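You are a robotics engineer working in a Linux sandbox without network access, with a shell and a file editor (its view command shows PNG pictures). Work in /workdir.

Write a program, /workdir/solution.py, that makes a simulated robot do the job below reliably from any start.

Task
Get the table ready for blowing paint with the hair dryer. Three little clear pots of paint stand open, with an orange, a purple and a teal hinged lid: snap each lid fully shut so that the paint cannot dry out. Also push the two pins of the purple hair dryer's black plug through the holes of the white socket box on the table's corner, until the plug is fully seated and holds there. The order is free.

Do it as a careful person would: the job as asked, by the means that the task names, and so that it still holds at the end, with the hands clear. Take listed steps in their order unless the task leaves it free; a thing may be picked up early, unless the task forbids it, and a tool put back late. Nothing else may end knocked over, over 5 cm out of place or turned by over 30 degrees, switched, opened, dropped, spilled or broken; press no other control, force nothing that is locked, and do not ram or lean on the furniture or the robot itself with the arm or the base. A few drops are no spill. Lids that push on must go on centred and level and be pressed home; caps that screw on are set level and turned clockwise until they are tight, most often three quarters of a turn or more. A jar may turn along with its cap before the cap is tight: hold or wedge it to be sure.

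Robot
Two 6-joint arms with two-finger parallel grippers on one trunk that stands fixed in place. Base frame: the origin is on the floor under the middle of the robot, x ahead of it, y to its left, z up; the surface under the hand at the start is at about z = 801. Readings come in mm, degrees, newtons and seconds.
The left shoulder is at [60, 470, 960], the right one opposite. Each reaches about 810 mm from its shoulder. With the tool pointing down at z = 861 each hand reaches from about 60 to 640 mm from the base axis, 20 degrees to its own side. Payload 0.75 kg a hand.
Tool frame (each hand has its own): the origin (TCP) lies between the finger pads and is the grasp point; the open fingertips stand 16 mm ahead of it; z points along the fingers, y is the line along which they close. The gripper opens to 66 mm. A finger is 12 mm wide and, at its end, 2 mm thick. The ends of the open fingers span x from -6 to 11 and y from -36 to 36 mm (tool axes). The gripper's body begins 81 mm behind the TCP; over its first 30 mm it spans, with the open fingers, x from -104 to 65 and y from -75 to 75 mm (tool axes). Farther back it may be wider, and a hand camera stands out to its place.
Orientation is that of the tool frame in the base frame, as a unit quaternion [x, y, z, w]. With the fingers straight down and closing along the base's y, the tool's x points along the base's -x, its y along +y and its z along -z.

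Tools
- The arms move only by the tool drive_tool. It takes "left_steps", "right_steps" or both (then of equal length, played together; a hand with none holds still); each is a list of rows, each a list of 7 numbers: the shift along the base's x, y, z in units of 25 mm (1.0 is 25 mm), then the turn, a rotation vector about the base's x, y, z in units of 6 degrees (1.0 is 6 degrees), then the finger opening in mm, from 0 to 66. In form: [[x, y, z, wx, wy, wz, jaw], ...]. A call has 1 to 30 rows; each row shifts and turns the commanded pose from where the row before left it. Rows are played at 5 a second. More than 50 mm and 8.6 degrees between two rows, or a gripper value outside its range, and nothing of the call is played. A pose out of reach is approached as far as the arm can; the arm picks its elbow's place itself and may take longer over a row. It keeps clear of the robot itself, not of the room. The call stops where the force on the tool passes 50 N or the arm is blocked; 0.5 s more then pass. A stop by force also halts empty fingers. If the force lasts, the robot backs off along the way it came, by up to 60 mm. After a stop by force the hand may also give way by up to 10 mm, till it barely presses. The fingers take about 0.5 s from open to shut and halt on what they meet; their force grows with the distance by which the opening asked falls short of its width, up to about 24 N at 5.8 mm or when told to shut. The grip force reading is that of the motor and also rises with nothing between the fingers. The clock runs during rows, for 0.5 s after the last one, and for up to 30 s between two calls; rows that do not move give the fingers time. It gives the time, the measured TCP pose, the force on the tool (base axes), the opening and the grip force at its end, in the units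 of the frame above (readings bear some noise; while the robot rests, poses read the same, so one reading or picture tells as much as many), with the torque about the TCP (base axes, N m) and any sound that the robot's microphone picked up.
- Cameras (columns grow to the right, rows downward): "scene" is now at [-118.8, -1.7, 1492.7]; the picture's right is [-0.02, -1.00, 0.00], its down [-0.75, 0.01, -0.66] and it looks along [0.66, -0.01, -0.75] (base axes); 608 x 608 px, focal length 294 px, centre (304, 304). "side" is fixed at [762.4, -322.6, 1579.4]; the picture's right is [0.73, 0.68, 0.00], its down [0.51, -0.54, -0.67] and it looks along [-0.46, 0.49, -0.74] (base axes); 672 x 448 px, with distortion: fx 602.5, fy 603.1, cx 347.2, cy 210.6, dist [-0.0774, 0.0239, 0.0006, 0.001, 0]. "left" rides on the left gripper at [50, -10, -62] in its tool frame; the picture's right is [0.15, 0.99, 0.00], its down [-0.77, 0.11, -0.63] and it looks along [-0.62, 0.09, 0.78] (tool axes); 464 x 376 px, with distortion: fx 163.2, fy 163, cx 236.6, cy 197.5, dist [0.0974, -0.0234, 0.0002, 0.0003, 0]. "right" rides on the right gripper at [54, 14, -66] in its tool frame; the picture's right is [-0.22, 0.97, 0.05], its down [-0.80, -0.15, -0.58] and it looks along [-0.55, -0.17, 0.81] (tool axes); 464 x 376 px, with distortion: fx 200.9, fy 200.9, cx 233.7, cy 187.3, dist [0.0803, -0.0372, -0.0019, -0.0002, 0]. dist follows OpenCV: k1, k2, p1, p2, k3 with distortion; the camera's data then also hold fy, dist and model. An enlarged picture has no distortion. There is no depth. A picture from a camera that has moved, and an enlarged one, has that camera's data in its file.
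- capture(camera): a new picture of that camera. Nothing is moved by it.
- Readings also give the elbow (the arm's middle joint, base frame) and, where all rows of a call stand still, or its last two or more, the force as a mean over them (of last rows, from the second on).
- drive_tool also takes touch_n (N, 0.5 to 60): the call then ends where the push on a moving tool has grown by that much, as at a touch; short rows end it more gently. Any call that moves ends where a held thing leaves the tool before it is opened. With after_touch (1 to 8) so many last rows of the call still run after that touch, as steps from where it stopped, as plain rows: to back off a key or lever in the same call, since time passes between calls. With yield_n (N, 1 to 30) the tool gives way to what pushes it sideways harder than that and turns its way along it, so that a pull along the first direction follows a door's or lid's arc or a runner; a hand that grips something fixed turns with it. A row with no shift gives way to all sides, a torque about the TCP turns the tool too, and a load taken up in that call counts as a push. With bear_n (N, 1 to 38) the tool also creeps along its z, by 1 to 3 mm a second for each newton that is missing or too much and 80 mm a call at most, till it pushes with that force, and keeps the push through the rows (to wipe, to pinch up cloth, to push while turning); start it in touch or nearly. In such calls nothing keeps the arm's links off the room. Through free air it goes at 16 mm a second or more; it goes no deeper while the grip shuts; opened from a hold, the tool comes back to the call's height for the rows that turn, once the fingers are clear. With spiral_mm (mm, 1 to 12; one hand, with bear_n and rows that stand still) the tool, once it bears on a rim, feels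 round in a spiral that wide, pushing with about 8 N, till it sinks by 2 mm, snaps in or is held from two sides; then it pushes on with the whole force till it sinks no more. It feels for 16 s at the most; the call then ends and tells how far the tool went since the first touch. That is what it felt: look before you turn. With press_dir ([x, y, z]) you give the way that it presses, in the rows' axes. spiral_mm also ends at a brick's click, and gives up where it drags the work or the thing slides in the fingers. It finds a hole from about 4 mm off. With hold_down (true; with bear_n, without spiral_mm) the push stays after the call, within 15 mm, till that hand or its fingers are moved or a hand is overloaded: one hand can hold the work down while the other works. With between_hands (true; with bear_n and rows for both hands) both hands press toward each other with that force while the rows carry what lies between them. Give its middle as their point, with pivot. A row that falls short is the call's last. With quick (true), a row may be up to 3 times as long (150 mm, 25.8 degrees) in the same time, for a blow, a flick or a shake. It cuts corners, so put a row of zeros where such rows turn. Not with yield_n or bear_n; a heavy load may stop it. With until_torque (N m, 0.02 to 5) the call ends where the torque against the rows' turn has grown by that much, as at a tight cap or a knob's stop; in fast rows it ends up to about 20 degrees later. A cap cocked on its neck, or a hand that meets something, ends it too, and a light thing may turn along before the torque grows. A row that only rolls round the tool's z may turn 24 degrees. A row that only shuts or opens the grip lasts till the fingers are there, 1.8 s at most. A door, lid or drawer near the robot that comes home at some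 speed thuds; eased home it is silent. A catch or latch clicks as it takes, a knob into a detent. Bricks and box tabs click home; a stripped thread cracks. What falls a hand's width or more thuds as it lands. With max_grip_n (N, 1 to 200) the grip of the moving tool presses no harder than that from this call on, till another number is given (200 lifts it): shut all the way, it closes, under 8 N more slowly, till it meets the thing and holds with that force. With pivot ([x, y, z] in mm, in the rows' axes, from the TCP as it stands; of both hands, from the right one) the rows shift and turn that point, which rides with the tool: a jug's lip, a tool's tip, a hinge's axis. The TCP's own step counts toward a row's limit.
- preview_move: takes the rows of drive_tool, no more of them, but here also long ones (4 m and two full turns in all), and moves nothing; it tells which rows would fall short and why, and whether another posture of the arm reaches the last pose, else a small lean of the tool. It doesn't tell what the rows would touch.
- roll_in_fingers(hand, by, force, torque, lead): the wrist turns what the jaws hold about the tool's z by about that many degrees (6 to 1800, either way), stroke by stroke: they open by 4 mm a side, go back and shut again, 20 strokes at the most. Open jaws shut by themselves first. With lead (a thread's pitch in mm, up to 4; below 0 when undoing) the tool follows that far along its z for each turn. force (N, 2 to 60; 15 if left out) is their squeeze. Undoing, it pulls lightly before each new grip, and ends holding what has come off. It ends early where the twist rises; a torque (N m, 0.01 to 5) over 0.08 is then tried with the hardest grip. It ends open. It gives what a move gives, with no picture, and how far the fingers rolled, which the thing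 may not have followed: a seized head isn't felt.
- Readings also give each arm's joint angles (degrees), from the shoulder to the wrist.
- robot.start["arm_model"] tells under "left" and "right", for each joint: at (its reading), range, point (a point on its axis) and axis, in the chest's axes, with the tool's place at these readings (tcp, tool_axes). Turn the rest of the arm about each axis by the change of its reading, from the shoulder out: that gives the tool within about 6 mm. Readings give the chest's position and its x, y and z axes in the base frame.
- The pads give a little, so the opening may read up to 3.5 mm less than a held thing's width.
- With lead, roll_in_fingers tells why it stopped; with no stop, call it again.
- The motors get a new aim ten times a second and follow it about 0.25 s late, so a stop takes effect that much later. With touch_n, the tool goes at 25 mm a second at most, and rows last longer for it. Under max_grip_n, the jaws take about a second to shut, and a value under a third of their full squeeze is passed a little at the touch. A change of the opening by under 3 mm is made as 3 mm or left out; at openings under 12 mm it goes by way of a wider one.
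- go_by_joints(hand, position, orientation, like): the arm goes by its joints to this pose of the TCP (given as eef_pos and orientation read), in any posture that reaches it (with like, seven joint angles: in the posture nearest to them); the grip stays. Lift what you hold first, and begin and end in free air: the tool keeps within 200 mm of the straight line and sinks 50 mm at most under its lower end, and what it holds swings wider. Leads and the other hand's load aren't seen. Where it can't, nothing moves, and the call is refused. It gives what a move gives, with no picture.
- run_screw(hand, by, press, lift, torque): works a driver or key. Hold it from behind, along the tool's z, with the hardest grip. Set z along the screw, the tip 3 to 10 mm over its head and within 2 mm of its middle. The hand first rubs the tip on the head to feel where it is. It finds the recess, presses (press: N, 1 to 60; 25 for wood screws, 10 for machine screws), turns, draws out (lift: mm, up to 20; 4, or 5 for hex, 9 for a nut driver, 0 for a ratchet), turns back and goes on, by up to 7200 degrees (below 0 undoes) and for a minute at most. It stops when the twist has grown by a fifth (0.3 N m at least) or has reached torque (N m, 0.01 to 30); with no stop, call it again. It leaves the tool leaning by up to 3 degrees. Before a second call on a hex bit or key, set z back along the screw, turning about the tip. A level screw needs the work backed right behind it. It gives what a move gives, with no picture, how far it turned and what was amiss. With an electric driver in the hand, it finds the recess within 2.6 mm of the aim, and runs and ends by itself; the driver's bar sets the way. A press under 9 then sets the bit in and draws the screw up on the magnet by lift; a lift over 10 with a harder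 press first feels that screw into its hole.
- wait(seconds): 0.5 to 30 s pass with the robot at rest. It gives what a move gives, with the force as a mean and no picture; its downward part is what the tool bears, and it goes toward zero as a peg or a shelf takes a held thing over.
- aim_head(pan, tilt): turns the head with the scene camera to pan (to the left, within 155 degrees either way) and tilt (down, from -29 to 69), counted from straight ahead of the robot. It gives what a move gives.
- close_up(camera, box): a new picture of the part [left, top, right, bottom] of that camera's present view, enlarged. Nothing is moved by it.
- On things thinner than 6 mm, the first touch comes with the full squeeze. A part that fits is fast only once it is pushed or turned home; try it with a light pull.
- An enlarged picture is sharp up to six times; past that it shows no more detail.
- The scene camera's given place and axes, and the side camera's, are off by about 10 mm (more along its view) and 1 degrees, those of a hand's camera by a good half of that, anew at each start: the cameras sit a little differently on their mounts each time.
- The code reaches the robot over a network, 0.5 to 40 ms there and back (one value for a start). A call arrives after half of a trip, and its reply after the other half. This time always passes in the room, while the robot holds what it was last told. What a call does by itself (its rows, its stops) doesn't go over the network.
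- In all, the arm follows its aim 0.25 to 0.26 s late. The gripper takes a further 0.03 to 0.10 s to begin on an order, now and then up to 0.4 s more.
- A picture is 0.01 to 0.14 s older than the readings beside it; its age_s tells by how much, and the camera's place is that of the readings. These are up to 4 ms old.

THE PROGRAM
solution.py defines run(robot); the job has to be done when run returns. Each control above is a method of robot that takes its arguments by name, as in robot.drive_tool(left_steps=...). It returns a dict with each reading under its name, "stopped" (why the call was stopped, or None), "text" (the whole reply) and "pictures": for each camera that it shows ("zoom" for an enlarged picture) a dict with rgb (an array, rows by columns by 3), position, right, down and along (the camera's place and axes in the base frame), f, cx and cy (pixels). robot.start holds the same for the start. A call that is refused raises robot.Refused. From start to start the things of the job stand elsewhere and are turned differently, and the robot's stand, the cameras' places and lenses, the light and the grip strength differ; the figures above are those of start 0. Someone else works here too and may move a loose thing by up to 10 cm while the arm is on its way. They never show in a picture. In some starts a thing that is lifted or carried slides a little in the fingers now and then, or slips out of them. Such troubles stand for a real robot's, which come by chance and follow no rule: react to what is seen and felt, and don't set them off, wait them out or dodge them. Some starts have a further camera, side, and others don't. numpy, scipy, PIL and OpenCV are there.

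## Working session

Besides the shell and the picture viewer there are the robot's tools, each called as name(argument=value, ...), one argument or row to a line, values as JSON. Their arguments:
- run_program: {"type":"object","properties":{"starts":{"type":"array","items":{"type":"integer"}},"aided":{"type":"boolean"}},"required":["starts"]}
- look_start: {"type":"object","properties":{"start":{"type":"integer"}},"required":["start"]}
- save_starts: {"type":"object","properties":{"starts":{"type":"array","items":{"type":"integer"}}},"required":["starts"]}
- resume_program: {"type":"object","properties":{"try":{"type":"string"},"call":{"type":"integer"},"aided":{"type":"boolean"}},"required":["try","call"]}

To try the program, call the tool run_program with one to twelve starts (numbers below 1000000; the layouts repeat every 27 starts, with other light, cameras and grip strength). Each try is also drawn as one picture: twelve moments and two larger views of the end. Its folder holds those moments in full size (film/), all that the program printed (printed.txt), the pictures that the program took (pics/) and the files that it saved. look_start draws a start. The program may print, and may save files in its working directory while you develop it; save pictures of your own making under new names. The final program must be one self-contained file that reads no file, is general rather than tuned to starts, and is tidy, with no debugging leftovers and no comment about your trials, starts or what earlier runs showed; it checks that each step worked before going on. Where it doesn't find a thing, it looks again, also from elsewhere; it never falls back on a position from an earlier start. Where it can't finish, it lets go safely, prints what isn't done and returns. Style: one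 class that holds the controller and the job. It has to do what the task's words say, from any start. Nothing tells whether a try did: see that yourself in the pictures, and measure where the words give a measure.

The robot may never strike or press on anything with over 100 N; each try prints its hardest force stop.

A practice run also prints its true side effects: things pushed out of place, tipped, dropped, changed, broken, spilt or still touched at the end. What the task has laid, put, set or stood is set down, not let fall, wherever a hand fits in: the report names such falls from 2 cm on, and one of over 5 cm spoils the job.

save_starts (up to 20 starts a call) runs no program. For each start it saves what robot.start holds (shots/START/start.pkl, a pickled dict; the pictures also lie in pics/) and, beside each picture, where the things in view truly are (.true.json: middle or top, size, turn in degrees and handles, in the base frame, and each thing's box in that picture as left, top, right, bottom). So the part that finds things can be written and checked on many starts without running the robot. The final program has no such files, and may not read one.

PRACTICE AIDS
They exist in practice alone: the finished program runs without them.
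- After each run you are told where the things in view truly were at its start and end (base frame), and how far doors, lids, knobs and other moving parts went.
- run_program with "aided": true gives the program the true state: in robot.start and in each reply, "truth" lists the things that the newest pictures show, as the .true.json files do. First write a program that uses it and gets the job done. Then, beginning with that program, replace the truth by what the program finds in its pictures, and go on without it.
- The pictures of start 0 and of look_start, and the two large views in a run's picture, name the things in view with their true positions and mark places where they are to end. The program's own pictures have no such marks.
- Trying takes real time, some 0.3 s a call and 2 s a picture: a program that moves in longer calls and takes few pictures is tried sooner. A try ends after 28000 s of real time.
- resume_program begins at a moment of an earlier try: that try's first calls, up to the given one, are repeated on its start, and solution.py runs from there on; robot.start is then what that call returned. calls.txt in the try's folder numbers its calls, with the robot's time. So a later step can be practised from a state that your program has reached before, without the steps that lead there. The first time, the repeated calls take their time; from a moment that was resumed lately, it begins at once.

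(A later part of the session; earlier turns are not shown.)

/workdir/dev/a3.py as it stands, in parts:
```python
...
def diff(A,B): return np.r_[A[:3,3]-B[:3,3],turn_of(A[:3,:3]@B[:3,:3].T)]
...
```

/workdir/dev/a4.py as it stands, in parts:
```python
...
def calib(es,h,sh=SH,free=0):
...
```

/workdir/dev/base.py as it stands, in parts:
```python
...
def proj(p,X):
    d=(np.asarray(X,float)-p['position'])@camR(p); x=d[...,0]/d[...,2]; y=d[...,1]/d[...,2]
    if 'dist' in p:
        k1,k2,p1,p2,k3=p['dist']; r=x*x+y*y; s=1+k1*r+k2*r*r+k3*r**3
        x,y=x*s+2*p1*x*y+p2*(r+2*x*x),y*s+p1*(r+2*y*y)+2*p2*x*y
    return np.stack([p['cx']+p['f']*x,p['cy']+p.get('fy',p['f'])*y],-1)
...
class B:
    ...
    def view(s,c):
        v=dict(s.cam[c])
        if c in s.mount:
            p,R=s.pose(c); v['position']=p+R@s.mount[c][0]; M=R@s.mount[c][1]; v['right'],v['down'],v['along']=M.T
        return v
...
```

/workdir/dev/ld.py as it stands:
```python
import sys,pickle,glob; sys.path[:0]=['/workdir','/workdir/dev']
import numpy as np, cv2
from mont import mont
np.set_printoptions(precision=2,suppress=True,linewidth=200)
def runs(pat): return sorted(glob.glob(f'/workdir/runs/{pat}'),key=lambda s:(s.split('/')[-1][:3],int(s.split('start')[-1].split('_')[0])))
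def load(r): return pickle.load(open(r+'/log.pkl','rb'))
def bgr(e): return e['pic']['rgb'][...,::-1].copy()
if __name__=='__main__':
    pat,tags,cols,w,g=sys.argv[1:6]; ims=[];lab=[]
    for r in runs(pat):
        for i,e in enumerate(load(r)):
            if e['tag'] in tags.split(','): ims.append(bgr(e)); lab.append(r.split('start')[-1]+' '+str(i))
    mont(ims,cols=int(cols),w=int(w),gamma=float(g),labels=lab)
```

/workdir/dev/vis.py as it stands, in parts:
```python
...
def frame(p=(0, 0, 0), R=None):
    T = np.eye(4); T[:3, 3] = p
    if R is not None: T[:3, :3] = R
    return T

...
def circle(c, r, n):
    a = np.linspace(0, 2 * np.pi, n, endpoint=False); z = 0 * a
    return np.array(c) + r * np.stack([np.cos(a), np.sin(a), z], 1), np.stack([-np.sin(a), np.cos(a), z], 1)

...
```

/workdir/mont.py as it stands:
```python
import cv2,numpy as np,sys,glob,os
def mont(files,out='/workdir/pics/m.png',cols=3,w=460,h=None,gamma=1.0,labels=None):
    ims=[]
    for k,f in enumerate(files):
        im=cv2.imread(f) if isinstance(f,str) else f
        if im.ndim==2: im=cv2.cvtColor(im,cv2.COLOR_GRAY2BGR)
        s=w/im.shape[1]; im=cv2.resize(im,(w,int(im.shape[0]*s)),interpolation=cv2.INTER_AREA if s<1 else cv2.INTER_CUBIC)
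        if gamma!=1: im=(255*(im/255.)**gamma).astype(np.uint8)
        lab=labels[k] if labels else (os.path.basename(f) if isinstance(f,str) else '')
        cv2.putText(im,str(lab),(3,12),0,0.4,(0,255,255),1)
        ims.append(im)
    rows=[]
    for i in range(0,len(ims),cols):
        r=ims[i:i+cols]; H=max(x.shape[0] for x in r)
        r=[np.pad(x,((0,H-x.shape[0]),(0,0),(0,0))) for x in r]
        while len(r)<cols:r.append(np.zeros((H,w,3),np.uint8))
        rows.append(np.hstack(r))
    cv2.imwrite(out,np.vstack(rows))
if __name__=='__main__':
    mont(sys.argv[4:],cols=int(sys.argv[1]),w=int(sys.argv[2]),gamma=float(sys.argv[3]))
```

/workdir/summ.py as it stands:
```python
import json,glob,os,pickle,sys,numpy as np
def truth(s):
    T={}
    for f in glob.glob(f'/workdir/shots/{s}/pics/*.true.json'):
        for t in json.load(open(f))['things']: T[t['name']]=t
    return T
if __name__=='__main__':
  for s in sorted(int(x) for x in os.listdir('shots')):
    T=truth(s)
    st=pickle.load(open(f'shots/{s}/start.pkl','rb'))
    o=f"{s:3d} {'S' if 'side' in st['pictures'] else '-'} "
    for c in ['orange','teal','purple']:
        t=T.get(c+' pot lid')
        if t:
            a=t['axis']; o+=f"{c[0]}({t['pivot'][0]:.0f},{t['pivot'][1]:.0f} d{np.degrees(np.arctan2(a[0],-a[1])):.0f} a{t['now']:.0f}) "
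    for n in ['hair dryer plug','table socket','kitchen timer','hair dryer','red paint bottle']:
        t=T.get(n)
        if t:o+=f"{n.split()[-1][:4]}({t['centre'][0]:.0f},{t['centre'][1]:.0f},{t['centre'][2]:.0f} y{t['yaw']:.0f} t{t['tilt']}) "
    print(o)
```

View /workdir/pics/m1.png

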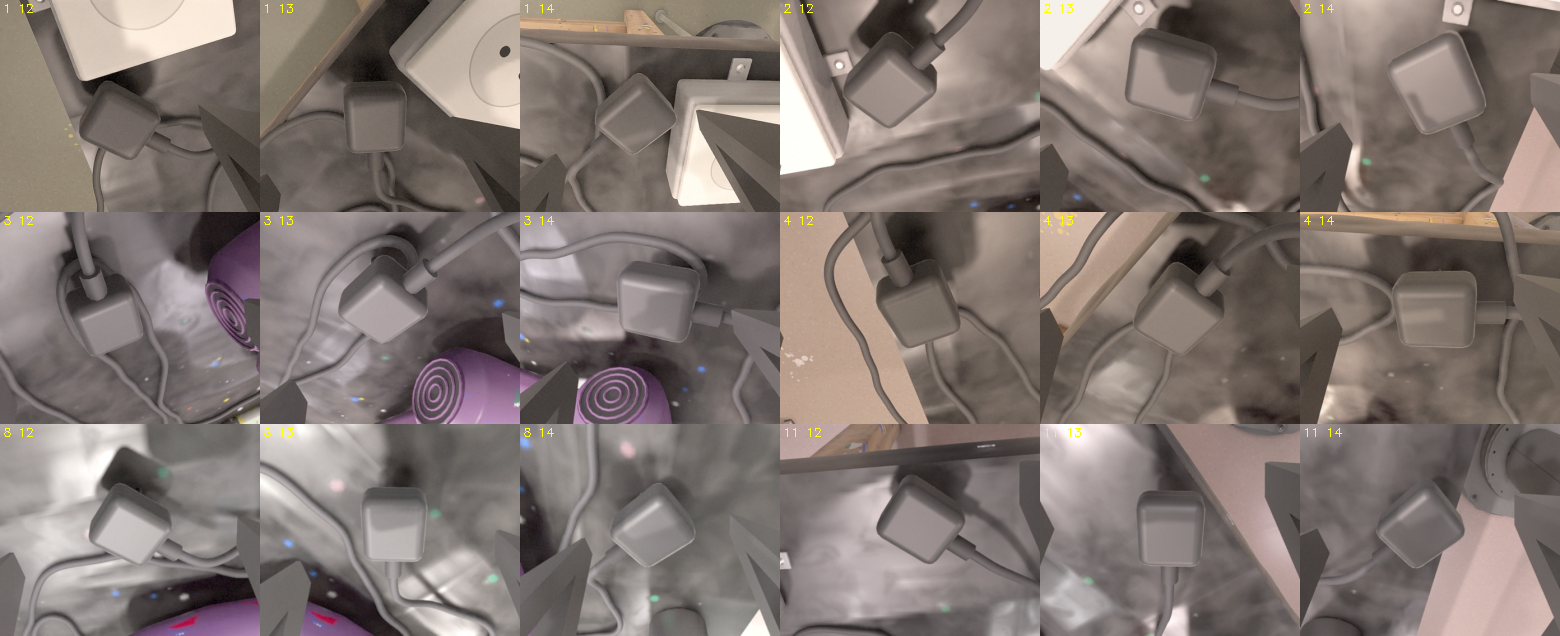

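View /workdir/pics/m.png

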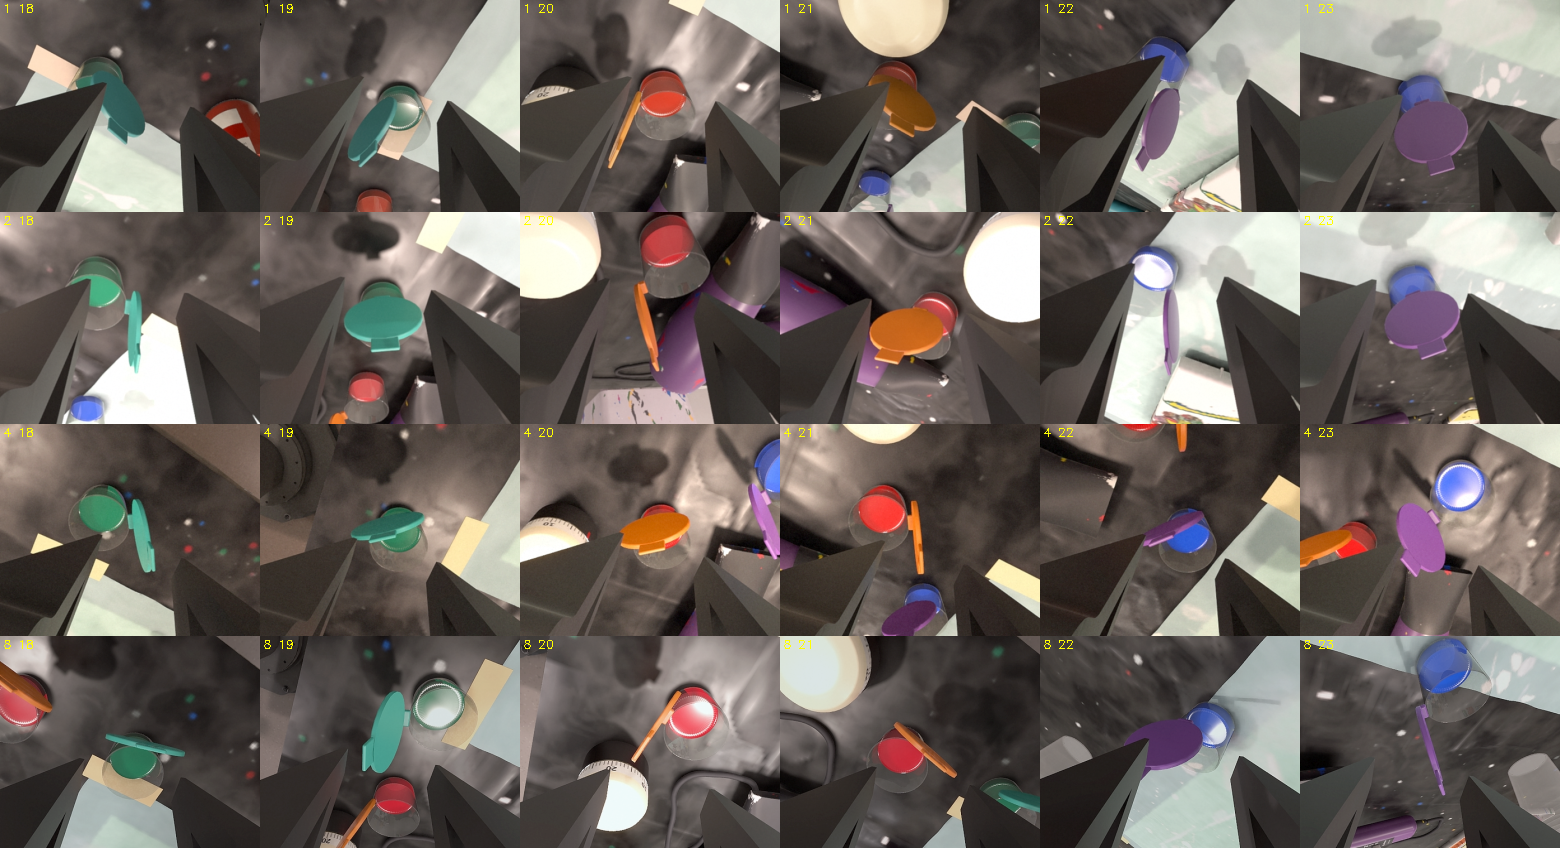

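```bash
cd /workdir
cat > dev/p1_vision.py <<'E'
"""Snap the lids of three paint pots shut and push the hair dryer's plug into the table socket.

Lengths are in mm and angles in degrees. A pose is a 4 x 4 matrix in the base frame.

Things are found by fitting the outlines of simple solids to enlarged pictures. The head camera
gives rough places. All fine work is measured with the working hand's own camera, which is first
calibrated on that hand's fingertips, so that the errors of the arm's readings cancel out.
"""
from itertools import product
from types import SimpleNamespace

import cv2
import numpy as np
from numpy.linalg import inv, norm
from scipy.spatial import ConvexHull
from scipy.spatial.transform import Rotation


# ---------------------------------------------------------------- geometry

def unit(v):
    v = np.asarray(v, float)
    return v / np.maximum(norm(v, axis=-1, keepdims=True), 1e-12)


def shift(x=0.0, y=0.0, z=0.0):
    pose = np.eye(4)
    pose[:3, 3] = x, y, z
    return pose


def turn(x=0.0, y=0.0, z=0.0):
    """The pose that turns by this rotation vector."""
    pose = np.eye(4)
    pose[:3, :3] = cv2.Rodrigues(np.radians([x, y, z]))[0]
    return pose


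def placed(pose, point):
    """The same orientation with its origin at the point."""
    return shift(*(point - pose[:3, 3])) @ pose


def nudged(pose, change):
    """The pose shifted by change[:3] and turned in place by change[3:6], in base axes."""
    return placed(turn(*change[3:6]) @ pose, pose[:3, 3] + change[:3])


def apply(pose, points):
    return np.asarray(points, float) @ pose[:3, :3].T + pose[:3, 3]


def turn_between(start, end):
    return Rotation.from_matrix(end[:3, :3] @ start[:3, :3].T).as_rotvec(degrees=True)


def heading(v):
    return np.degrees(np.arctan2(v[1], v[0]))


def tilt(pose):
    return np.degrees(np.arccos(np.clip(pose[2, 2], -1, 1)))


def wrap(angle):
    return (angle + 180) % 360 - 180


# ---------------------------------------------------------------- shapes

# How a solid stands out from what is round it: in any way, darker, lighter, or by a dark line.
ANY, DARK, LIGHT, LINE = range(4)


def solid(corners, radius=0.0, look=ANY, opaque=True):
    """A convex solid: the hull of the corners, grown by the radius."""
    corners = np.array(corners, float).reshape(-1, 3)
    faces = np.unique(ConvexHull(corners).equations.round(5), axis=0) if opaque else None
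    return SimpleNamespace(corners=corners, radius=radius, look=look, faces=faces)


def block(xs, ys, zs, radius=0.0, **more):
    spans = [(low + radius, high - radius) for low, high in (xs, ys, zs)]
    return solid(list(product(*spans)), radius, **more)


def ring(radius, x=0.0, z=0.0, count=40):
    a = np.linspace(0, 2 * np.pi, count, endpoint=False)
    return np.stack([x + radius * np.cos(a), radius * np.sin(a), z + 0 * a], 1)


# Socket: origin between the holes, x along them, z up.
SOCKET_HEIGHT = 45
SOCKET_MARKS = [solid(ring(24.8, count=80), look=LINE, opaque=False)] + [
    solid(ring(2.6, x), look=DARK, opaque=False) for x in (-9.5, 9.5)]
SOCKET_PLATE = block((-41.8, 41.8), (-41.8, 41.8), (-8, 0), 2, look=LIGHT)
SOCKET_BOX = block((-44, 44), (-44, 44), (-SOCKET_HEIGHT, -5), 4)

# Plug: origin in the middle of its body, x along the pins' row, z up, the cord towards -y.
PLUG_HALF = np.array([18.0, 20.0, 12.0])
PIN_LENGTH = 19
PLUG_BODY = block(*[(-half, half) for half in PLUG_HALF], 4.5)
PLUG_SLEEVE = solid(apply(turn(x=90), [ring(5.5, z=z, count=16) for z in (20, 34)]))
PLUG_PINS = [solid([(x, 0, -12), (x, 0, -29)], 2, opaque=False) for x in (-9.5, 9.5)]

# Pot: origin in the middle of its rim, z up, the hinge towards -x. Lid: origin on the hinge.
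POT_HEIGHT = 40
HINGE = shift(-27, 0, 1)
POT_RIM = solid(ring(23.5), opaque=False)
POT_PAINT = solid([ring(19, z=-39), ring(20.5, z=-22)])
LID_DISC = solid([ring(25, 27, -1), ring(25, 27, 2)])
LID_TAB = block((48, 60), (-8, 8), (1, 3))

# Finger: tool axes, with y counted outwards from its pad.
FINGERTIP = np.array([3.5, 0.0, 16.0])
FINGER_CORNERS = np.array([(x + dx * back, y + dy * back, 16 - back) for back in (0, 62)
                           for x, dx in ((8.4, 0.22), (-1.35, -0.32))
                           for y, dy in ((0.1, 0.085), (1.5, 0.42))])
FINGERS = {side: solid(FINGER_CORNERS * [1, side, 1], look=DARK) for side in (-1, 1)}


def socket_parts(pose):
    return [(part, pose) for part in SOCKET_MARKS + [SOCKET_PLATE]]


def plug_parts(pose):
    return [(part, pose) for part in [PLUG_BODY, PLUG_SLEEVE] + PLUG_PINS]


def lid_pose(pot, angle):
    return pot @ HINGE @ turn(y=-angle)


def pot_parts(pose, angle):
    lid = lid_pose(pose, angle)
    return [(LID_DISC, lid), (LID_TAB, lid), (POT_PAINT, pose)]


def finger_parts(tool, opening):
    return [(part, tool @ shift(y=side * opening / 2)) for side, part in FINGERS.items()]


def rim_of(part, eye, spacing):
    """Points along the outline that a solid shows to the eye, and the outline's direction there."""
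    rays = part.corners - eye
    ahead = unit(rays.mean(0))
    across = unit(np.cross(ahead, np.eye(3)[np.argmin(abs(ahead))]))
    flat = rays @ np.stack([across, np.cross(ahead, across)], 1) / (rays @ ahead)[:, None]
    hull = part.corners[cv2.convexHull(flat.astype(np.float32), returnPoints=False).ravel()]
    if part.radius:
        after = unit(np.cross(np.roll(hull, -1, 0) - hull, hull - eye))
        before = np.roll(after, 1, 0)
        bulge = unit(before + after + np.cross(after - before, unit(hull - eye)))
        arcs = unit(np.stack([before, before + bulge, bulge, bulge + after, after], 1))
        hull = (hull[:, None] + part.radius * arcs).reshape(-1, 3)
    sides = np.roll(hull, -1, 0) - hull
    lengths = norm(np.cross(sides, unit(hull - eye)), axis=1)
    ends = np.cumsum(lengths)
    count = max(12, int(ends[-1] / spacing))
    along = (np.arange(count) + 0.5) * ends[-1] / count
    i = np.searchsorted(ends, along)
    return hull[i] + sides[i] * (1 - (ends[i] - along) / lengths[i])[:, None], unit(sides[i])


def hidden_by(part, pose, eye, points, margin=0.0):
    """Tells for each point whether the solid, grown by the margin, lies between it and the eye."""
    back = inv(pose)
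    normals, offsets = part.faces[:, :3], part.faces[:, 3] - part.radius - margin
    start, end = apply(back, eye) @ normals.T + offsets, apply(back, points) @ normals.T + offsets
    crossing = start / np.where(start == end, 1e-9, start - end)
    enter = np.where(start >= end, crossing, 0).max(1).clip(0)
    leave = np.where(start < end, crossing, 1).min(1).clip(None, 1)
    return enter < leave


# ---------------------------------------------------------------- pictures

def camera_pose(picture):
    pose = shift(*picture["position"])
    axes = np.stack([picture[name] for name in ("right", "down", "along")], 1)
    pose[:3, :3] = Rotation.from_matrix(axes).as_matrix()
    return pose


def make_view(picture, pose, blockers=()):
    """An enlarged picture with its camera's pose and the solids that may stand in its way."""
    rgb = picture["rgb"]
    soft = np.log(cv2.GaussianBlur(rgb.astype(np.float32), (0, 0), 1.0) + 12)
    grain = np.median(abs(np.diff(soft[::3], 2, axis=1)))
    return SimpleNamespace(rgb=rgb, soft=soft, faint=max(0.008, 1.2 * grain), f=picture["f"],
                           centre=np.array([picture["cx"], picture["cy"]]) - 0.5,
                           pose=pose, eye=pose[:3, 3], blockers=list(blockers))


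def project(view, points):
    local = (np.asarray(points, float) - view.eye) @ view.pose[:3, :3]
    return view.centre + view.f * local[..., :2] / np.maximum(local[..., 2:], 1.0)


def sight(view, pixels):
    """The rays through pixels, one unit deep."""
    flat = (np.asarray(pixels, float) - view.centre) / view.f
    return flat @ view.pose[:3, :2].T + view.pose[:3, 2]


def on_level(view, pixels, z):
    rays = sight(view, pixels)
    return view.eye + rays * (z - view.eye[2]) / rays[..., 2:]


def pixels_per_mm(view, point):
    return view.f / ((point - view.eye) @ view.pose[:3, 2])


def in_frame(view, pixels):
    return ((pixels > 3) & (pixels < np.array(view.rgb.shape[1::-1]) - 4)).all(-1)


def sample(image, pixels):
    grid = pixels.reshape(len(pixels), -1, 2).astype(np.float32)
    values = cv2.remap(image, grid, None, cv2.INTER_LINEAR, borderMode=cv2.BORDER_REPLICATE)
    return values.reshape(pixels.shape[:-1] + image.shape[2:])


def outline(view, parts, spacing=1.5):
    """The unhidden outline points of placed solids, with their pixels and outward normals."""
    columns = []
    for index, (part, pose) in enumerate(parts):
        local, way = rim_of(part, apply(inv(pose), view.eye), spacing)
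        columns.append((local, apply(pose, local), apply(pose, local + 0.1 * way),
                        np.full(len(local), index), np.full(len(local), part.look)))
    local, points, onward, owner, look = map(np.concatenate, zip(*columns))
    shown = np.ones(len(points), bool)
    for index, (part, pose) in enumerate(parts):
        if part.faces is not None:
            shown &= (owner == index) | ~hidden_by(part, pose, view.eye, points, 0.2)
    for part, pose in view.blockers:
        shown &= ~hidden_by(part, pose, view.eye, points, 0.8)
    pixels = project(view, points)
    normals = unit(project(view, onward) - pixels)[:, ::-1] * [1, -1]
    return SimpleNamespace(local=local[shown], pixels=pixels[shown], normals=normals[shown],
                           owner=owner[shown], look=look[shown])


def edges_near(view, line, reach):
    """For each outline point, the offsets along its normal of the best edges and their strength."""
    steps = np.arange(-reach - 3, reach + 4.0)
    pixels = line.pixels[:, None] + steps[:, None] * line.normals[:, None]
    sideways = line.normals[:, None, ::-1] * [1, -1]
    colour = np.mean([sample(view.soft, pixels + k * sideways) for k in (-3, -1.5, 0, 1.5, 3)], 0)
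    grey = colour.mean(-1)
    slope = (colour[:, 3:-1] - colour[:, 1:-3]) / 2
    response = np.choose(line.look[:, None], [
        np.sqrt((slope ** 2).mean(-1)), slope.mean(-1), -slope.mean(-1),
        (grey[:, 4:] + grey[:, :-4]) / 2 - grey[:, 2:-2]])
    a, b, c = response[:, :-2], response[:, 1:-1], response[:, 2:]
    peaks = np.where((b > a) & (b >= c) & in_frame(view, pixels[:, 3:-3]), b.clip(0), 0)
    offsets = steps[3:-3] + (0.5 * (a - c) / np.minimum(a + c - 2 * b, -1e-9)).clip(-1, 1)
    best = np.argsort(-peaks, 1)[:, :5]
    power = np.take_along_axis(peaks, best, 1) ** 2
    return np.take_along_axis(offsets, best, 1), power / (power + view.faint ** 2)


def fit(view, parts_of, guess, spread, extra=(), reaches=(12, 8, 5, 3)):
    """Moves a model until its outline lies on the picture's edges.

    parts_of(pose, *extra) gives the model's solids. spread tells how far the guess may be off:
    three shifts, three turns, then the extra values. The score is the share of the unhidden
    outline that lies on an edge.
    """
    def parts_at(change):
        return parts_of(nudged(guess, change), *(np.array(extra) + change[6:]))

    change, prior = np.zeros(len(spread)), np.diag(1 / np.square(spread, dtype=float))
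    score, count = 0.0, 0
    for reach in reaches:
        line = outline(view, parts_at(change))
        count = in_frame(view, line.pixels).sum()
        if count < 12:
            score = 0.0
            break
        slopes = []
        for step in np.eye(len(change)):
            poses = np.array([pose for _, pose in parts_at(change + 0.02 * step)])[line.owner]
            moved = np.einsum("nij,nj->ni", poses[:, :3, :3], line.local) + poses[:, :3, 3]
            slopes.append(((project(view, moved) - line.pixels) * line.normals).sum(1) / 0.02)
        slopes = np.stack(slopes, 1)
        offsets, strength = edges_near(view, line, reach)
        step = np.zeros(len(change))
        for width in np.geomspace(reach / 2, max(reach / 6, 1.0), 8):
            misses = offsets - (slopes @ step)[:, None]
            belief = strength * np.exp(-0.5 * (misses / width) ** 2)
            total = belief.sum(1)
            weighted = slopes.T * total / (total + 0.2) / (2 * width) ** 2
            miss = (belief * misses).sum(1) / (total + 1e-12)
            step += np.linalg.solve(weighted @ slopes + prior,
                                    weighted @ miss - prior @ (change + step))
        change += step
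        score = belief.max(1).sum() / max(count, 0.7 * len(line.pixels), 30)
    return SimpleNamespace(pose=nudged(guess, change), extra=np.array(extra) + change[6:],
                           score=score, count=count)


def edge_maps(view, cell):
    """For 12 directions, how sharp an edge runs through or beside each cell of the picture."""
    detail = view.soft - cv2.GaussianBlur(view.soft, (0, 0), 3.0)
    dx, dy = (cv2.Sobel(detail, cv2.CV_32F, *order, scale=1 / 8) for order in ((1, 0), (0, 1)))
    xs, ys = np.meshgrid(np.arange(-6, 7), np.arange(-6, 7))
    maps = []
    for angle in np.arange(12) * np.pi / 12:
        c, s = np.float32(np.cos(angle)), np.float32(np.sin(angle))
        kernel = np.exp(-0.5 * ((xs * c + ys * s) / 0.5) ** 2 - 0.5 * ((ys * c - xs * s) / 3) ** 2)
        maps.append((cv2.filter2D(c * dx + s * dy, -1, kernel / kernel.sum()) ** 2).mean(-1))
    maps = np.array(maps)
    strongest = maps.max(0) + 1e-12
    maps = (maps / strongest) ** 2 * strongest / (strongest + (0.8 * view.faint) ** 2)
    disc = cv2.getStructuringElement(cv2.MORPH_ELLIPSE, (2 * cell - 1, 2 * cell - 1))
    return np.array([cv2.GaussianBlur(cv2.dilate(m, disc), (0, 0), 0.5 * cell)[::cell, ::cell]
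                     for m in maps])


def search(view, parts_of, guesses, radius, keep=8, cell_mm=1.3):
    """Slides each guess, a pose and its extra values, across the picture by up to the radius.

    Returns the moved guesses whose outlines meet most edges.
    """
    scale = np.median([pixels_per_mm(view, guess[0][:3, 3]) for guess in guesses])
    cell = max(2, round(cell_mm * scale))
    span = int(radius * scale / cell) + 1
    size = 2 * span + 1
    maps = np.pad(edge_maps(view, cell), ((0, 0), (size, size), (size, size)))
    windows = np.lib.stride_tricks.sliding_window_view(maps, (size, size), (1, 2))
    ranked = []
    for pose, *extra in guesses:
        line = outline(view, parts_of(pose, *extra), 3.0)
        if len(line.pixels) < 12:
            continue
        ways = np.round(heading(line.normals.T) / 15).astype(int) % 12
        cells = np.round(line.pixels / cell).astype(int) + size - span
        cells = cells.clip(0, np.array(windows.shape[2:0:-1]) - 1)
        votes = windows[ways, cells[:, 1], cells[:, 0]].sum(0) / (len(ways) + 8)
        row, column = np.unravel_index(votes.argmax(), votes.shape)
        pixel = project(view, pose[:3, 3]) + cell * (np.array([column, row]) - span)
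        point = view.eye + sight(view, pixel) * view.f / pixels_per_mm(view, pose[:3, 3])
        ranked.append((votes.max(), (placed(pose, point), *extra)))
    ranked.sort(key=lambda entry: -entry[0])
    return [guess for _, guess in ranked[:keep]]
E
cat > dev/dv.py <<'E'
from ld import *
import time
from p1_vision import *
import p1_vision as V
def tool(st,h):
    T=shift(*st[h+'_eef_pos']); T[:3,:3]=Rotation.from_quat(st[h+'_orientation']).as_matrix(); return T
def draw(v,parts,im=None,col=(0,255,0),gamma=0.6,sp=1.5):
    if im is None: im=(255*(v.rgb[...,::-1]/255.)**gamma).astype(np.uint8).copy()
    if parts:
      for p in outline(v,parts,sp).pixels:
        if np.abs(p).max()<5000: cv2.circle(im,(int(p[0]*16),int(p[1]*16)),14,col,-1,cv2.LINE_AA,4)
    return im
def mounts(r,L):
    import os
    f=r+'/mounts.pkl'; f='/workdir/dev/cache_'+r.split('/')[-1]+'.pkl'
    if os.path.exists(f): return pickle.load(open(f,'rb'))
    import a4; M={}
    for h in ('left','right'):
        es=[e for e in L if e['tag']=='fing' and e['cam']==h]
        q=a4.calib(es,h,np.array([5.75,-4,1.4,.22,.42,.32,.085,.08,0]))[0]; q[0]-=2.65
        C=inv(tool(es[0]['st'],h))@camera_pose(es[0]['pic'])
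        M[h]=inv(shift(*q[:3])@shift(*C[:3,3])@turn(*q[3:6])@shift(*-C[:3,3]))@C
    pickle.dump(M,open(f,'wb')); return M
def hview(e,M):
    h=e['cam']
    if h not in M: return make_view(e['pic'],camera_pose(e['pic']))
    T=tool(e['st'],h); return make_view(e['pic'],T@M[h],finger_parts(T,e['st'][h+'_opening']))
E
cat > dev/a5.py <<'E'
from dv import *
ims=[];Q=[]
def shp(pose,sx,sz,sr,sl,dz):
    return [(PLUG_BODY,pose@np.diag([1+sx/18,1,1+sz/12,1])),(PLUG_SLEEVE,pose@shift(0,-sl,dz)@np.diag([1+sr/5.5,1,1+sr/5.5,1]))]
for r in runs('006*'):
    L=load(r); M=mounts(r,L)
    for e in L:
        if e['tag']!='plug': continue
        t=e['T']['hair dryer plug']; v=hview(e,M); P=np.array(t['centre'])+[0,0,9.5]; t0=time.time()
        c=search(v,plug_parts,[(shift(*P)@shift(z=z)@turn(z=y),) for y in range(0,360,10) for z in (-12,0,12)],45)
        t1=time.time()
        fs=sorted([fit(v,plug_parts,g[0],[10,10,10,5,5,10]) for g in c],key=lambda f:-f.score); f=fs[0]
        g=fit(v,shp,f.pose,[10,10,10,5,5,10,1,1,1,1,2],[0]*5,(5,4,3)); Q.append(g.extra)
        print(r[-3:],'%.3f'%v.faint,np.array([x.score for x in fs]),f.pose[:3,3]-P,'%.0f %.0f/%d'%(wrap(heading(f.pose[:3,0])-t['yaw']),tilt(f.pose),t['tilt']),'%.2f'%g.score,g.extra,'%.1f %.1f'%(t1-t0,time.time()-t1))
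        ims.append(draw(v,plug_parts(f.pose)))
print(np.median(Q,0)); mont(ims,cols=6,w=260)
E
cd dev; python3 a5.py
```

```text
rt1 0.008 [0.73 0.72 0.71 0.71 0.63 0.56 0.51 0.48] [ 6.16 -0.18 -6.17] -178 2/1 0.75 [-0.09  0.51  0.92 -0.21 -0.7 ] 0.4 0.1
rt1 0.008 [0.76 0.75 0.73 0.69 0.68 0.67 0.57 0.56] [ 2.24  0.05 -4.26] 2 1/1 0.82 [-0.46 -0.32 -0.03  0.18  1.39] 0.4 0.1
rt1 0.008 [0.8  0.8  0.74 0.73 0.72 0.67 0.61 0.57] [ 1.38  0.77 -3.17] 3 3/1 0.85 [-0.19 -0.05 -0.64  0.02  0.26] 0.4 0.1
rt2 0.008 [0.74 0.74 0.73 0.7  0.7  0.65 0.6  0.57] [-6.74 -9.49 -8.11] -2 9/7 0.84 [ 0.14 -0.11  0.08  0.99  2.  ] 0.4 0.1
rt2 0.008 [0.76 0.76 0.75 0.68 0.66 0.6  0.54 0.48] [-6.27 -5.67 -4.68] -1 10/7 0.83 [-0.14  0.19 -0.61  1.08  0.54] 0.3 0.1
rt2 0.008 [0.77 0.71 0.7  0.66 0.65 0.61 0.58 0.52] [-4.38 -5.65 -2.03] -2 8/7 0.80 [-0.14  0.16 -0.38  0.33 -1.01] 0.3 0.1
rt3 0.008 [0.66 0.65 0.61 0.6  0.57 0.56 0.46 0.44] [  0.39 -13.58 -12.47] -7 5/0 0.79 [ 0.51 -0.04  0.61 -0.05  0.56] 0.3 0.1
rt3 0.008 [0.74 0.74 0.73 0.73 0.73 0.64 0.62 0.42] [ 0.95 -6.95 -8.78] -8 4/0 0.80 [0.26 0.12 0.45 0.83 1.39] 0.3 0.1
rt3 0.008 [0.69 0.69 0.68 0.68 0.67 0.67 0.63 0.63] [-0.37 -6.71 -5.36] 175 7/0 0.75 [-0.29  0.6   0.49  0.13 -0.99] 0.3 0.1
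rt4 0.008 [0.76 0.72 0.71 0.71 0.67 0.67 0.58 0.48] [ 3.09 -0.05 -6.68] -0 8/8 0.83 [ 0.18 -0.48  0.22  0.72  1.44] 0.3 0.1
rt4 0.008 [0.63 0.62 0.61 0.6  0.56 0.55 0.49 0.44] [ 2.23  3.94 -3.98] -3 5/8 0.79 [0.58 0.33 0.17 0.52 2.37] 0.3 0.1
rt4 0.008 [0.77 0.75 0.72 0.7  0.7  0.59 0.58 0.57] [ 0.58  2.78 -2.75] 178 7/8 0.78 [-0.13  0.28 -0.08 -0.02  0.78] 0.3 0.1
rt8 0.008 [0.62 0.62 0.61 0.61 0.61 0.57 0.54 0.49] [ 1.04 -0.83 -8.14] 1 1/1 0.69 [-0.37  0.88  0.16 -0.3   1.74] 0.4 0.1
rt8 0.008 [0.79 0.78 0.77 0.76 0.74 0.74 0.68 0.59] [-1.56  0.76 -6.08] 3 2/1 0.81 [-0.09  0.07  0.2  -0.15 -0.45] 0.4 0.1
rt8 0.008 [0.73 0.72 0.71 0.7  0.67 0.64 0.61 0.56] [-1.74 -1.69 -2.73] 4 2/1 0.80 [-0.15  0.57 -0.54  0.19  0.17] 0.4 0.1
t11 0.008 [0.7  0.7  0.69 0.69 0.65 0.63 0.5  0.44] [ 6.58  6.8  -6.96] -4 3/1 0.78 [-0.23  0.47 -0.13 -0.82  2.33] 0.4 0.1
t11 0.008 [0.79 0.75 0.73 0.64 0.61 0.57 0.55 0.55] [ 4.69  8.72 -5.5 ] -1 1/1 0.80 [-0.24  0.33  0.18 -0.14 -0.3 ] 0.4 0.1
t11 0.008 [0.72 0.71 0.7  0.62 0.56 0.53 0.46 0.39] [ 1.79  8.74 -7.97] -1 3/1 0.75 [-0.47  0.47 -0.68 -0.24  0.99] 0.4 0.1
[-0.14  0.23  0.12  0.08  0.67]
```

View /workdir/pics/m.png

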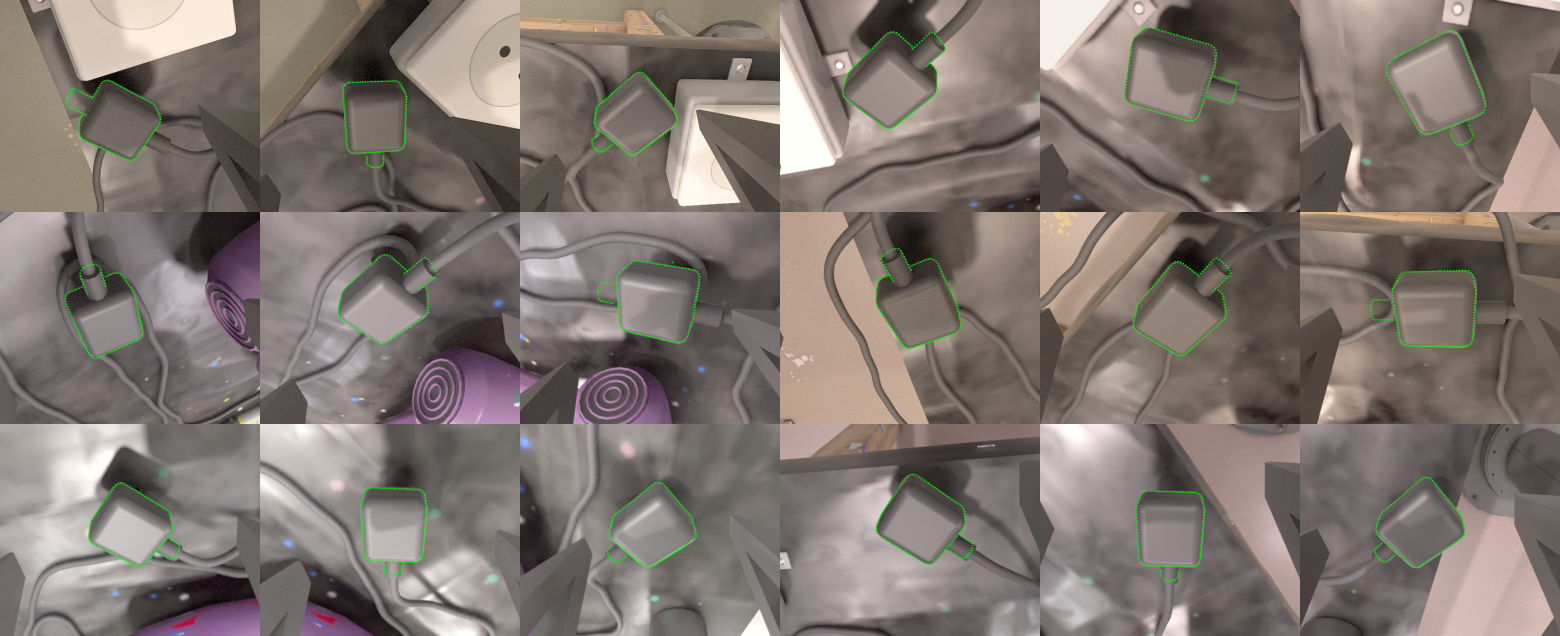

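```bash
cd /workdir/dev; cat > a6.py <<'E'
from dv import *
ims=[]
for r,i in [('006_start2',13),('006_start4',14),('006_start3',13),('006_start8',12),('006_start11',13),('006_start3',14)]:
    r='/workdir/runs/'+r; L=load(r); M=mounts(r,L); e=L[i]
    t=e['T']['hair dryer plug']; v=hview(e,M); P=np.array(t['centre'])+[0,0,9.5]
    c=search(v,plug_parts,[(shift(*P)@shift(z=z)@turn(z=t['yaw']+y),) for y in range(-10,11,5) for z in (-12,0,12)],45)
    f=max([fit(v,plug_parts,g[0],[10,10,10,5,5,10]) for g in c],key=lambda f:f.score)
    u=project(v,apply(f.pose,[0,-8,0])); k=2.2; o=u-250/k
    im=cv2.warpAffine(v.rgb[...,::-1],np.array([[k,0,-o[0]*k],[0,k,-o[1]*k]]),(500,500),flags=cv2.INTER_CUBIC)
    im=np.clip(im/np.percentile(im[150:350,150:350],98)*230,0,255).astype(np.uint8)
    for p in (outline(v,plug_parts(f.pose),3).pixels-o)*k: cv2.circle(im,(int(p[0]*16),int(p[1]*16)),14,(0,255,0),-1,cv2.LINE_AA,4)
    ims.append(im)
mont(ims,cols=3,w=500)
E
python3 a6.py
```

```text
(no output)
```

View /workdir/pics/m.png

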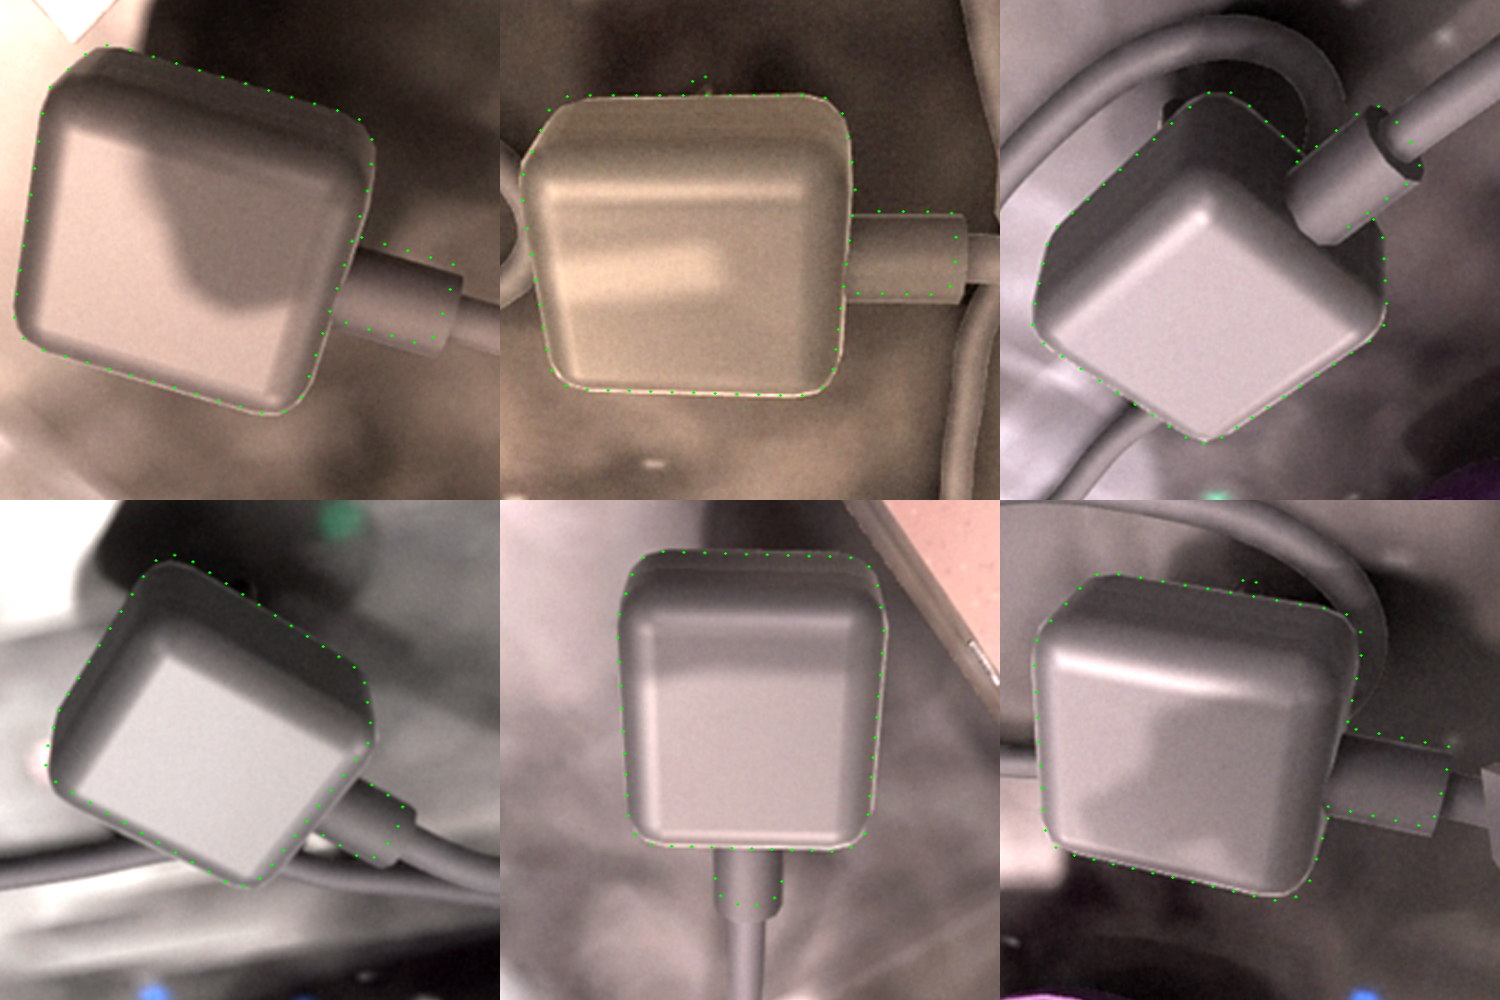

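```bash
cd /workdir/dev; python3 - <<'E'
s=open('p1_vision.py').read()
s=s.replace('''PLUG_SLEEVE = solid(apply(turn(x=90), [ring(5.5, z=z, count=16) for z in (20, 34)]))''','''PLUG_SLEEVE = solid(apply(shift(z=2.4) @ turn(x=90), [ring(5.5, z=z, count=16) for z in (20, 34.5)]))''')
a=s.index('def edges_near'); b=s.index('def fit(')
s=s[:a]+'''def sharpness_filters():
    """An odd and an even filter that answer to steps and thin lines, but not to smooth shading."""
    x = np.arange(-5, 6.0)
    bell = np.exp(-0.5 * (x / 1.9) ** 2)
    odd, even = bell * np.sin(0.9 * x), bell * np.cos(0.9 * x)
    odd -= x * bell * (odd @ x) / (x * bell @ x)
    even -= bell * even.sum() / bell.sum()
    return 1.2 * unit(odd), 0.7 * unit(even)


SHARPNESS = sharpness_filters()


def edges_near(view, line, reach):
    """For each outline point, the offsets along its normal of the best edges and their strength."""
    steps = np.arange(-reach - 6, reach + 7.0)
    pixels = line.pixels[:, None] + steps[:, None] * line.normals[:, None]
    sideways = line.normals[:, None, ::-1] * [1, -1]
    colour = np.mean([sample(view.soft, pixels + k * sideways) for k in np.linspace(-4, 4, 6)], 0)
    grey = colour.mean(-1)
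    slope = correlate1d(grey, [-0.5, 0, 0.5], 1)
    sharp = np.sqrt(sum(correlate1d(colour, kernel, 1) ** 2 for kernel in SHARPNESS).mean(-1))
    response = np.choose(line.look[:, None],
                         [sharp, slope, -slope, correlate1d(grey, [0.5, 0, -1, 0, 0.5], 1)])
    a, b, c = response[:, 5:-7], response[:, 6:-6], response[:, 7:-5]
    peaks = np.where((b > a) & (b >= c) & in_frame(view, pixels[:, 6:-6]), b.clip(0), 0)
    offsets = steps[6:-6] + (0.5 * (a - c) / np.minimum(a + c - 2 * b, -1e-9)).clip(-1, 1)
    best = np.argsort(-peaks, 1)[:, :5]
    power = np.take_along_axis(peaks, best, 1) ** 2
    return np.take_along_axis(offsets, best, 1), power / (power + view.faint ** 2)


'''+s[b:]
s=s.replace('from scipy.spatial import C','from scipy.ndimage import correlate1d\nfrom scipy.spatial import C')
open('p1_vision.py','w').write(s)
E
cat > a7.py <<'E'
from dv import *
from scipy.special import erf
x=np.arange(-10,11.)
for sg in (1.1,1.5,2.0):
    st=0.5*erf(x/sg/2**.5); print(np.sqrt(sum(correlate1d(st,k)**2 for k in SHARPNESS))[10:17],correlate1d(st,[-.5,0,.5])[10])
D=[]
for r in runs('006*'):
    L=load(r); M=mounts(r,L)
    for e in L:
        if e['tag']!='plug': continue
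        t=e['T']['hair dryer plug']; v=hview(e,M); P=np.array(t['centre'])+[0,0,9.5]
        c=search(v,plug_parts,[(shift(*P)@shift(z=z)@turn(z=y),) for y in range(0,360,10) for z in (-12,0,12)],45,keep=16)
        D.append((v,t,c)); print('%.4f'%np.median(abs(np.diff(v.soft[::3], 2, axis=1))),end=' ')
print()
for rad in (4.5,5.0,5.5):
 V.PLUG_BODY=block(*[(-half, half) for half in PLUG_HALF], rad)
 for faint in (0.008,0.014,0.022):
    o=[]
    for v,t,c in D:
        v.faint=faint
        fs=[fit(v,plug_parts,g[0],[10,10,10,5,5,10]) for g in c]
        good=[f.score for f in fs if abs(wrap(heading(f.pose[:3,0])-t['yaw']))<20]; bad=[f.score for f in fs if abs(wrap(heading(f.pose[:3,0])-t['yaw']))>=20]
        o.append((max(good+[0]),max(bad+[0])))
    o=np.array(o); print(rad,faint,o.mean(0),np.sort(o[:,0]-o[:,1])[:9])
E
python3 a7.py
```

```text
[0.45 0.36 0.28 0.28 0.2  0.09 0.02] 0.31834892955655103
[0.31 0.27 0.22 0.21 0.18 0.1  0.04] 0.24750746245307703
[0.19 0.18 0.16 0.15 0.14 0.1  0.06] 0.19146246127401306
0.0041 0.0052 0.0050 0.0030 0.0034 0.0032 0.0043 0.0039 0.0041 0.0038 0.0045 0.0042 0.0026 0.0032 0.0036 0.0022 0.0022 0.0027 
4.5 0.008 [0.79 0.71] [0.02 0.02 0.03 0.04 0.04 0.05 0.06 0.06 0.08]
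4.5 0.014 [0.78 0.68] [0.01 0.02 0.03 0.03 0.06 0.07 0.07 0.08 0.11]
4.5 0.022 [0.76 0.66] [0.04 0.04 0.05 0.05 0.06 0.06 0.08 0.09 0.09]
5.0 0.008 [0.81 0.72] [0.01 0.03 0.03 0.04 0.05 0.06 0.08 0.09 0.09]
5.0 0.014 [0.8 0.7] [0.04 0.05 0.05 0.06 0.06 0.07 0.07 0.1  0.1 ]
5.0 0.022 [0.79 0.67] [0.03 0.06 0.07 0.08 0.08 0.09 0.11 0.12 0.12]
5.5 0.008 [0.83 0.74] [0.   0.04 0.05 0.06 0.07 0.08 0.08 0.09 0.09]
5.5 0.014 [0.81 0.71] [0.04 0.05 0.05 0.06 0.07 0.07 0.08 0.08 0.09]
5.5 0.022 [0.8  0.68] [0.04 0.07 0.07 0.08 0.08 0.1  0.1  0.11 0.12]
```

```bash
cd /workdir/dev; python3 - <<'E'
s=open('p1_vision.py').read()
s=s.replace("faint=max(0.008, 1.2 * grain)","faint=np.hypot(0.02, 3 * grain)").replace("PLUG_HALF], 4.5)","PLUG_HALF], 5.3)")
a=s.index('def edge_maps'); b=s.index('def search(')
s=s[:a]+'''def edge_maps(view, cell):
    """For 12 directions, how sharp an edge runs through or beside each cell of the picture."""
    xs, ys = np.meshgrid(np.arange(-7, 8), np.arange(-7, 8))
    grey, maps = view.soft.mean(-1), []
    for angle in np.arange(12) * np.pi / 12:
        c, s = np.cos(angle), np.sin(angle)
        kernels = sharpness_filters(xs * c + ys * s, ys * c - xs * s)
        maps.append(sum(cv2.filter2D(grey, -1, kernel) ** 2 for kernel in kernels))
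    maps = np.array(maps)
    strongest = maps.max(0) + 1e-12
    maps = (maps / strongest) ** 2 * strongest / (strongest + (FA * view.faint) ** 2)
    disc = cv2.getStructuringElement(cv2.MORPH_ELLIPSE, (cell | 1, cell | 1))
    return np.array([cv2.GaussianBlur(cv2.dilate(m, disc), (0, 0), 0.5 * cell)[::cell, ::cell]
                     for m in maps.astype(np.float32)])

FA=1
'''+s[b:]
a=s.index('def sharpness_filters'); b=s.index('def edges_near(')
s=s[:a]+'''def sharpness_filters(across, along=0):
    """An odd and an even filter that answer to steps and thin lines, but not to smooth shading."""
    bell = np.exp(-0.5 * (across / 1.9) ** 2 - 0.5 * (along / 3) ** 2)
    odd, even = bell * np.sin(0.9 * across), bell * np.cos(0.9 * across)
    odd -= across * bell * (odd * across).sum() / (bell * across ** 2).sum()
    even -= bell * even.sum() / bell.sum()
    return 6.4 * odd / bell.sum(), 3.1 * even / bell.sum()


'''+s[b:]
s=s.replace('''    sharp = np.sqrt(sum(correlate1d(colour, kernel, 1) ** 2 for kernel in SHARPNESS).mean(-1))''','''    kernels = sharpness_filters(np.arange(-5, 6.0))
    sharp = np.sqrt(sum(correlate1d(colour, kernel, 1) ** 2 for kernel in kernels).mean(-1))''')
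open('p1_vision.py','w').write(s)
E
cat > a8.py <<'E'
from dv import *
print([norm(k) for k in sharpness_filters(np.arange(-5,6.))])
ims=[]
for r in runs('006*'):
    L=load(r); fs=[]; t0=time.time()
    for e,X in zip([e for e in L if e['tag']=='tile'],([370,-210,830],[370,-10,830],[560,-210,830],[560,10,830])):
        v=hview(e,{}); t=e['T']['hair dryer plug'];P=np.array(t['centre'])+[0,0,9.5]
        spots=[on_level(v,(u,w),832) for u in (76,228,380,532) for w in (76,228,380,532)]
        c=search(v,plug_parts,[(shift(*p)@turn(z=y),) for p in spots for y in range(0,360,12)],35,keep=12)
        for k,g in enumerate(c):
            f=fit(v,plug_parts,g[0],[10,10,10,4,4,10],reaches=(6,4,3)); f.v=v; f.k=k; fs.append(f)
    fs.sort(key=lambda f:-f.score); f=fs[0]
    bad=[g for g in fs if norm(g.pose[:3,3]-f.pose[:3,3])>30][0]
    print(r[-3:],'%.3f'%v.faint,'%.2f %.2f'%(f.score,bad.score),f.k,f.pose[:3,3]-P,'%.0f %.0f/%d'%(wrap(heading(f.pose[:3,0])-t['yaw']),tilt(f.pose),t['tilt']),'%.1f'%(time.time()-t0))
    for g in (f,bad):
        u=project(g.v,g.pose[:3,3]).astype(int).clip(100,508); ims.append(draw(g.v,plug_parts(g.pose),sp=4)[u[1]-100:u[1]+100,u[0]-100:u[0]+100])
mont(ims[::2]+ims[1::2],cols=6,w=240)
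E
python3 a8.py
```

```text
[np.float64(1.1505404494093376), np.float64(0.7173367045710224)]
rt1 0.021 0.60 0.57 4 [167.55 215.68  23.23] 145 9/1 3.7
rt2 0.021 0.88 0.46 8 [ 12.65 -13.2  -21.1 ] -1 6/7 3.6
rt3 0.026 0.55 0.53 0 [ 51.53 129.28   0.52] -170 8/0 3.6
rt4 0.021 0.67 0.55 0 [ 16.24 -11.66 -13.  ] -1 9/8 3.6
rt8 0.021 0.76 0.51 1 [ 18.19 -21.42  -6.04] -1 1/1 3.5
t11 0.025 0.85 0.58 0 [ -4.98  -2.34 -15.57] -0 2/1 3.4
```

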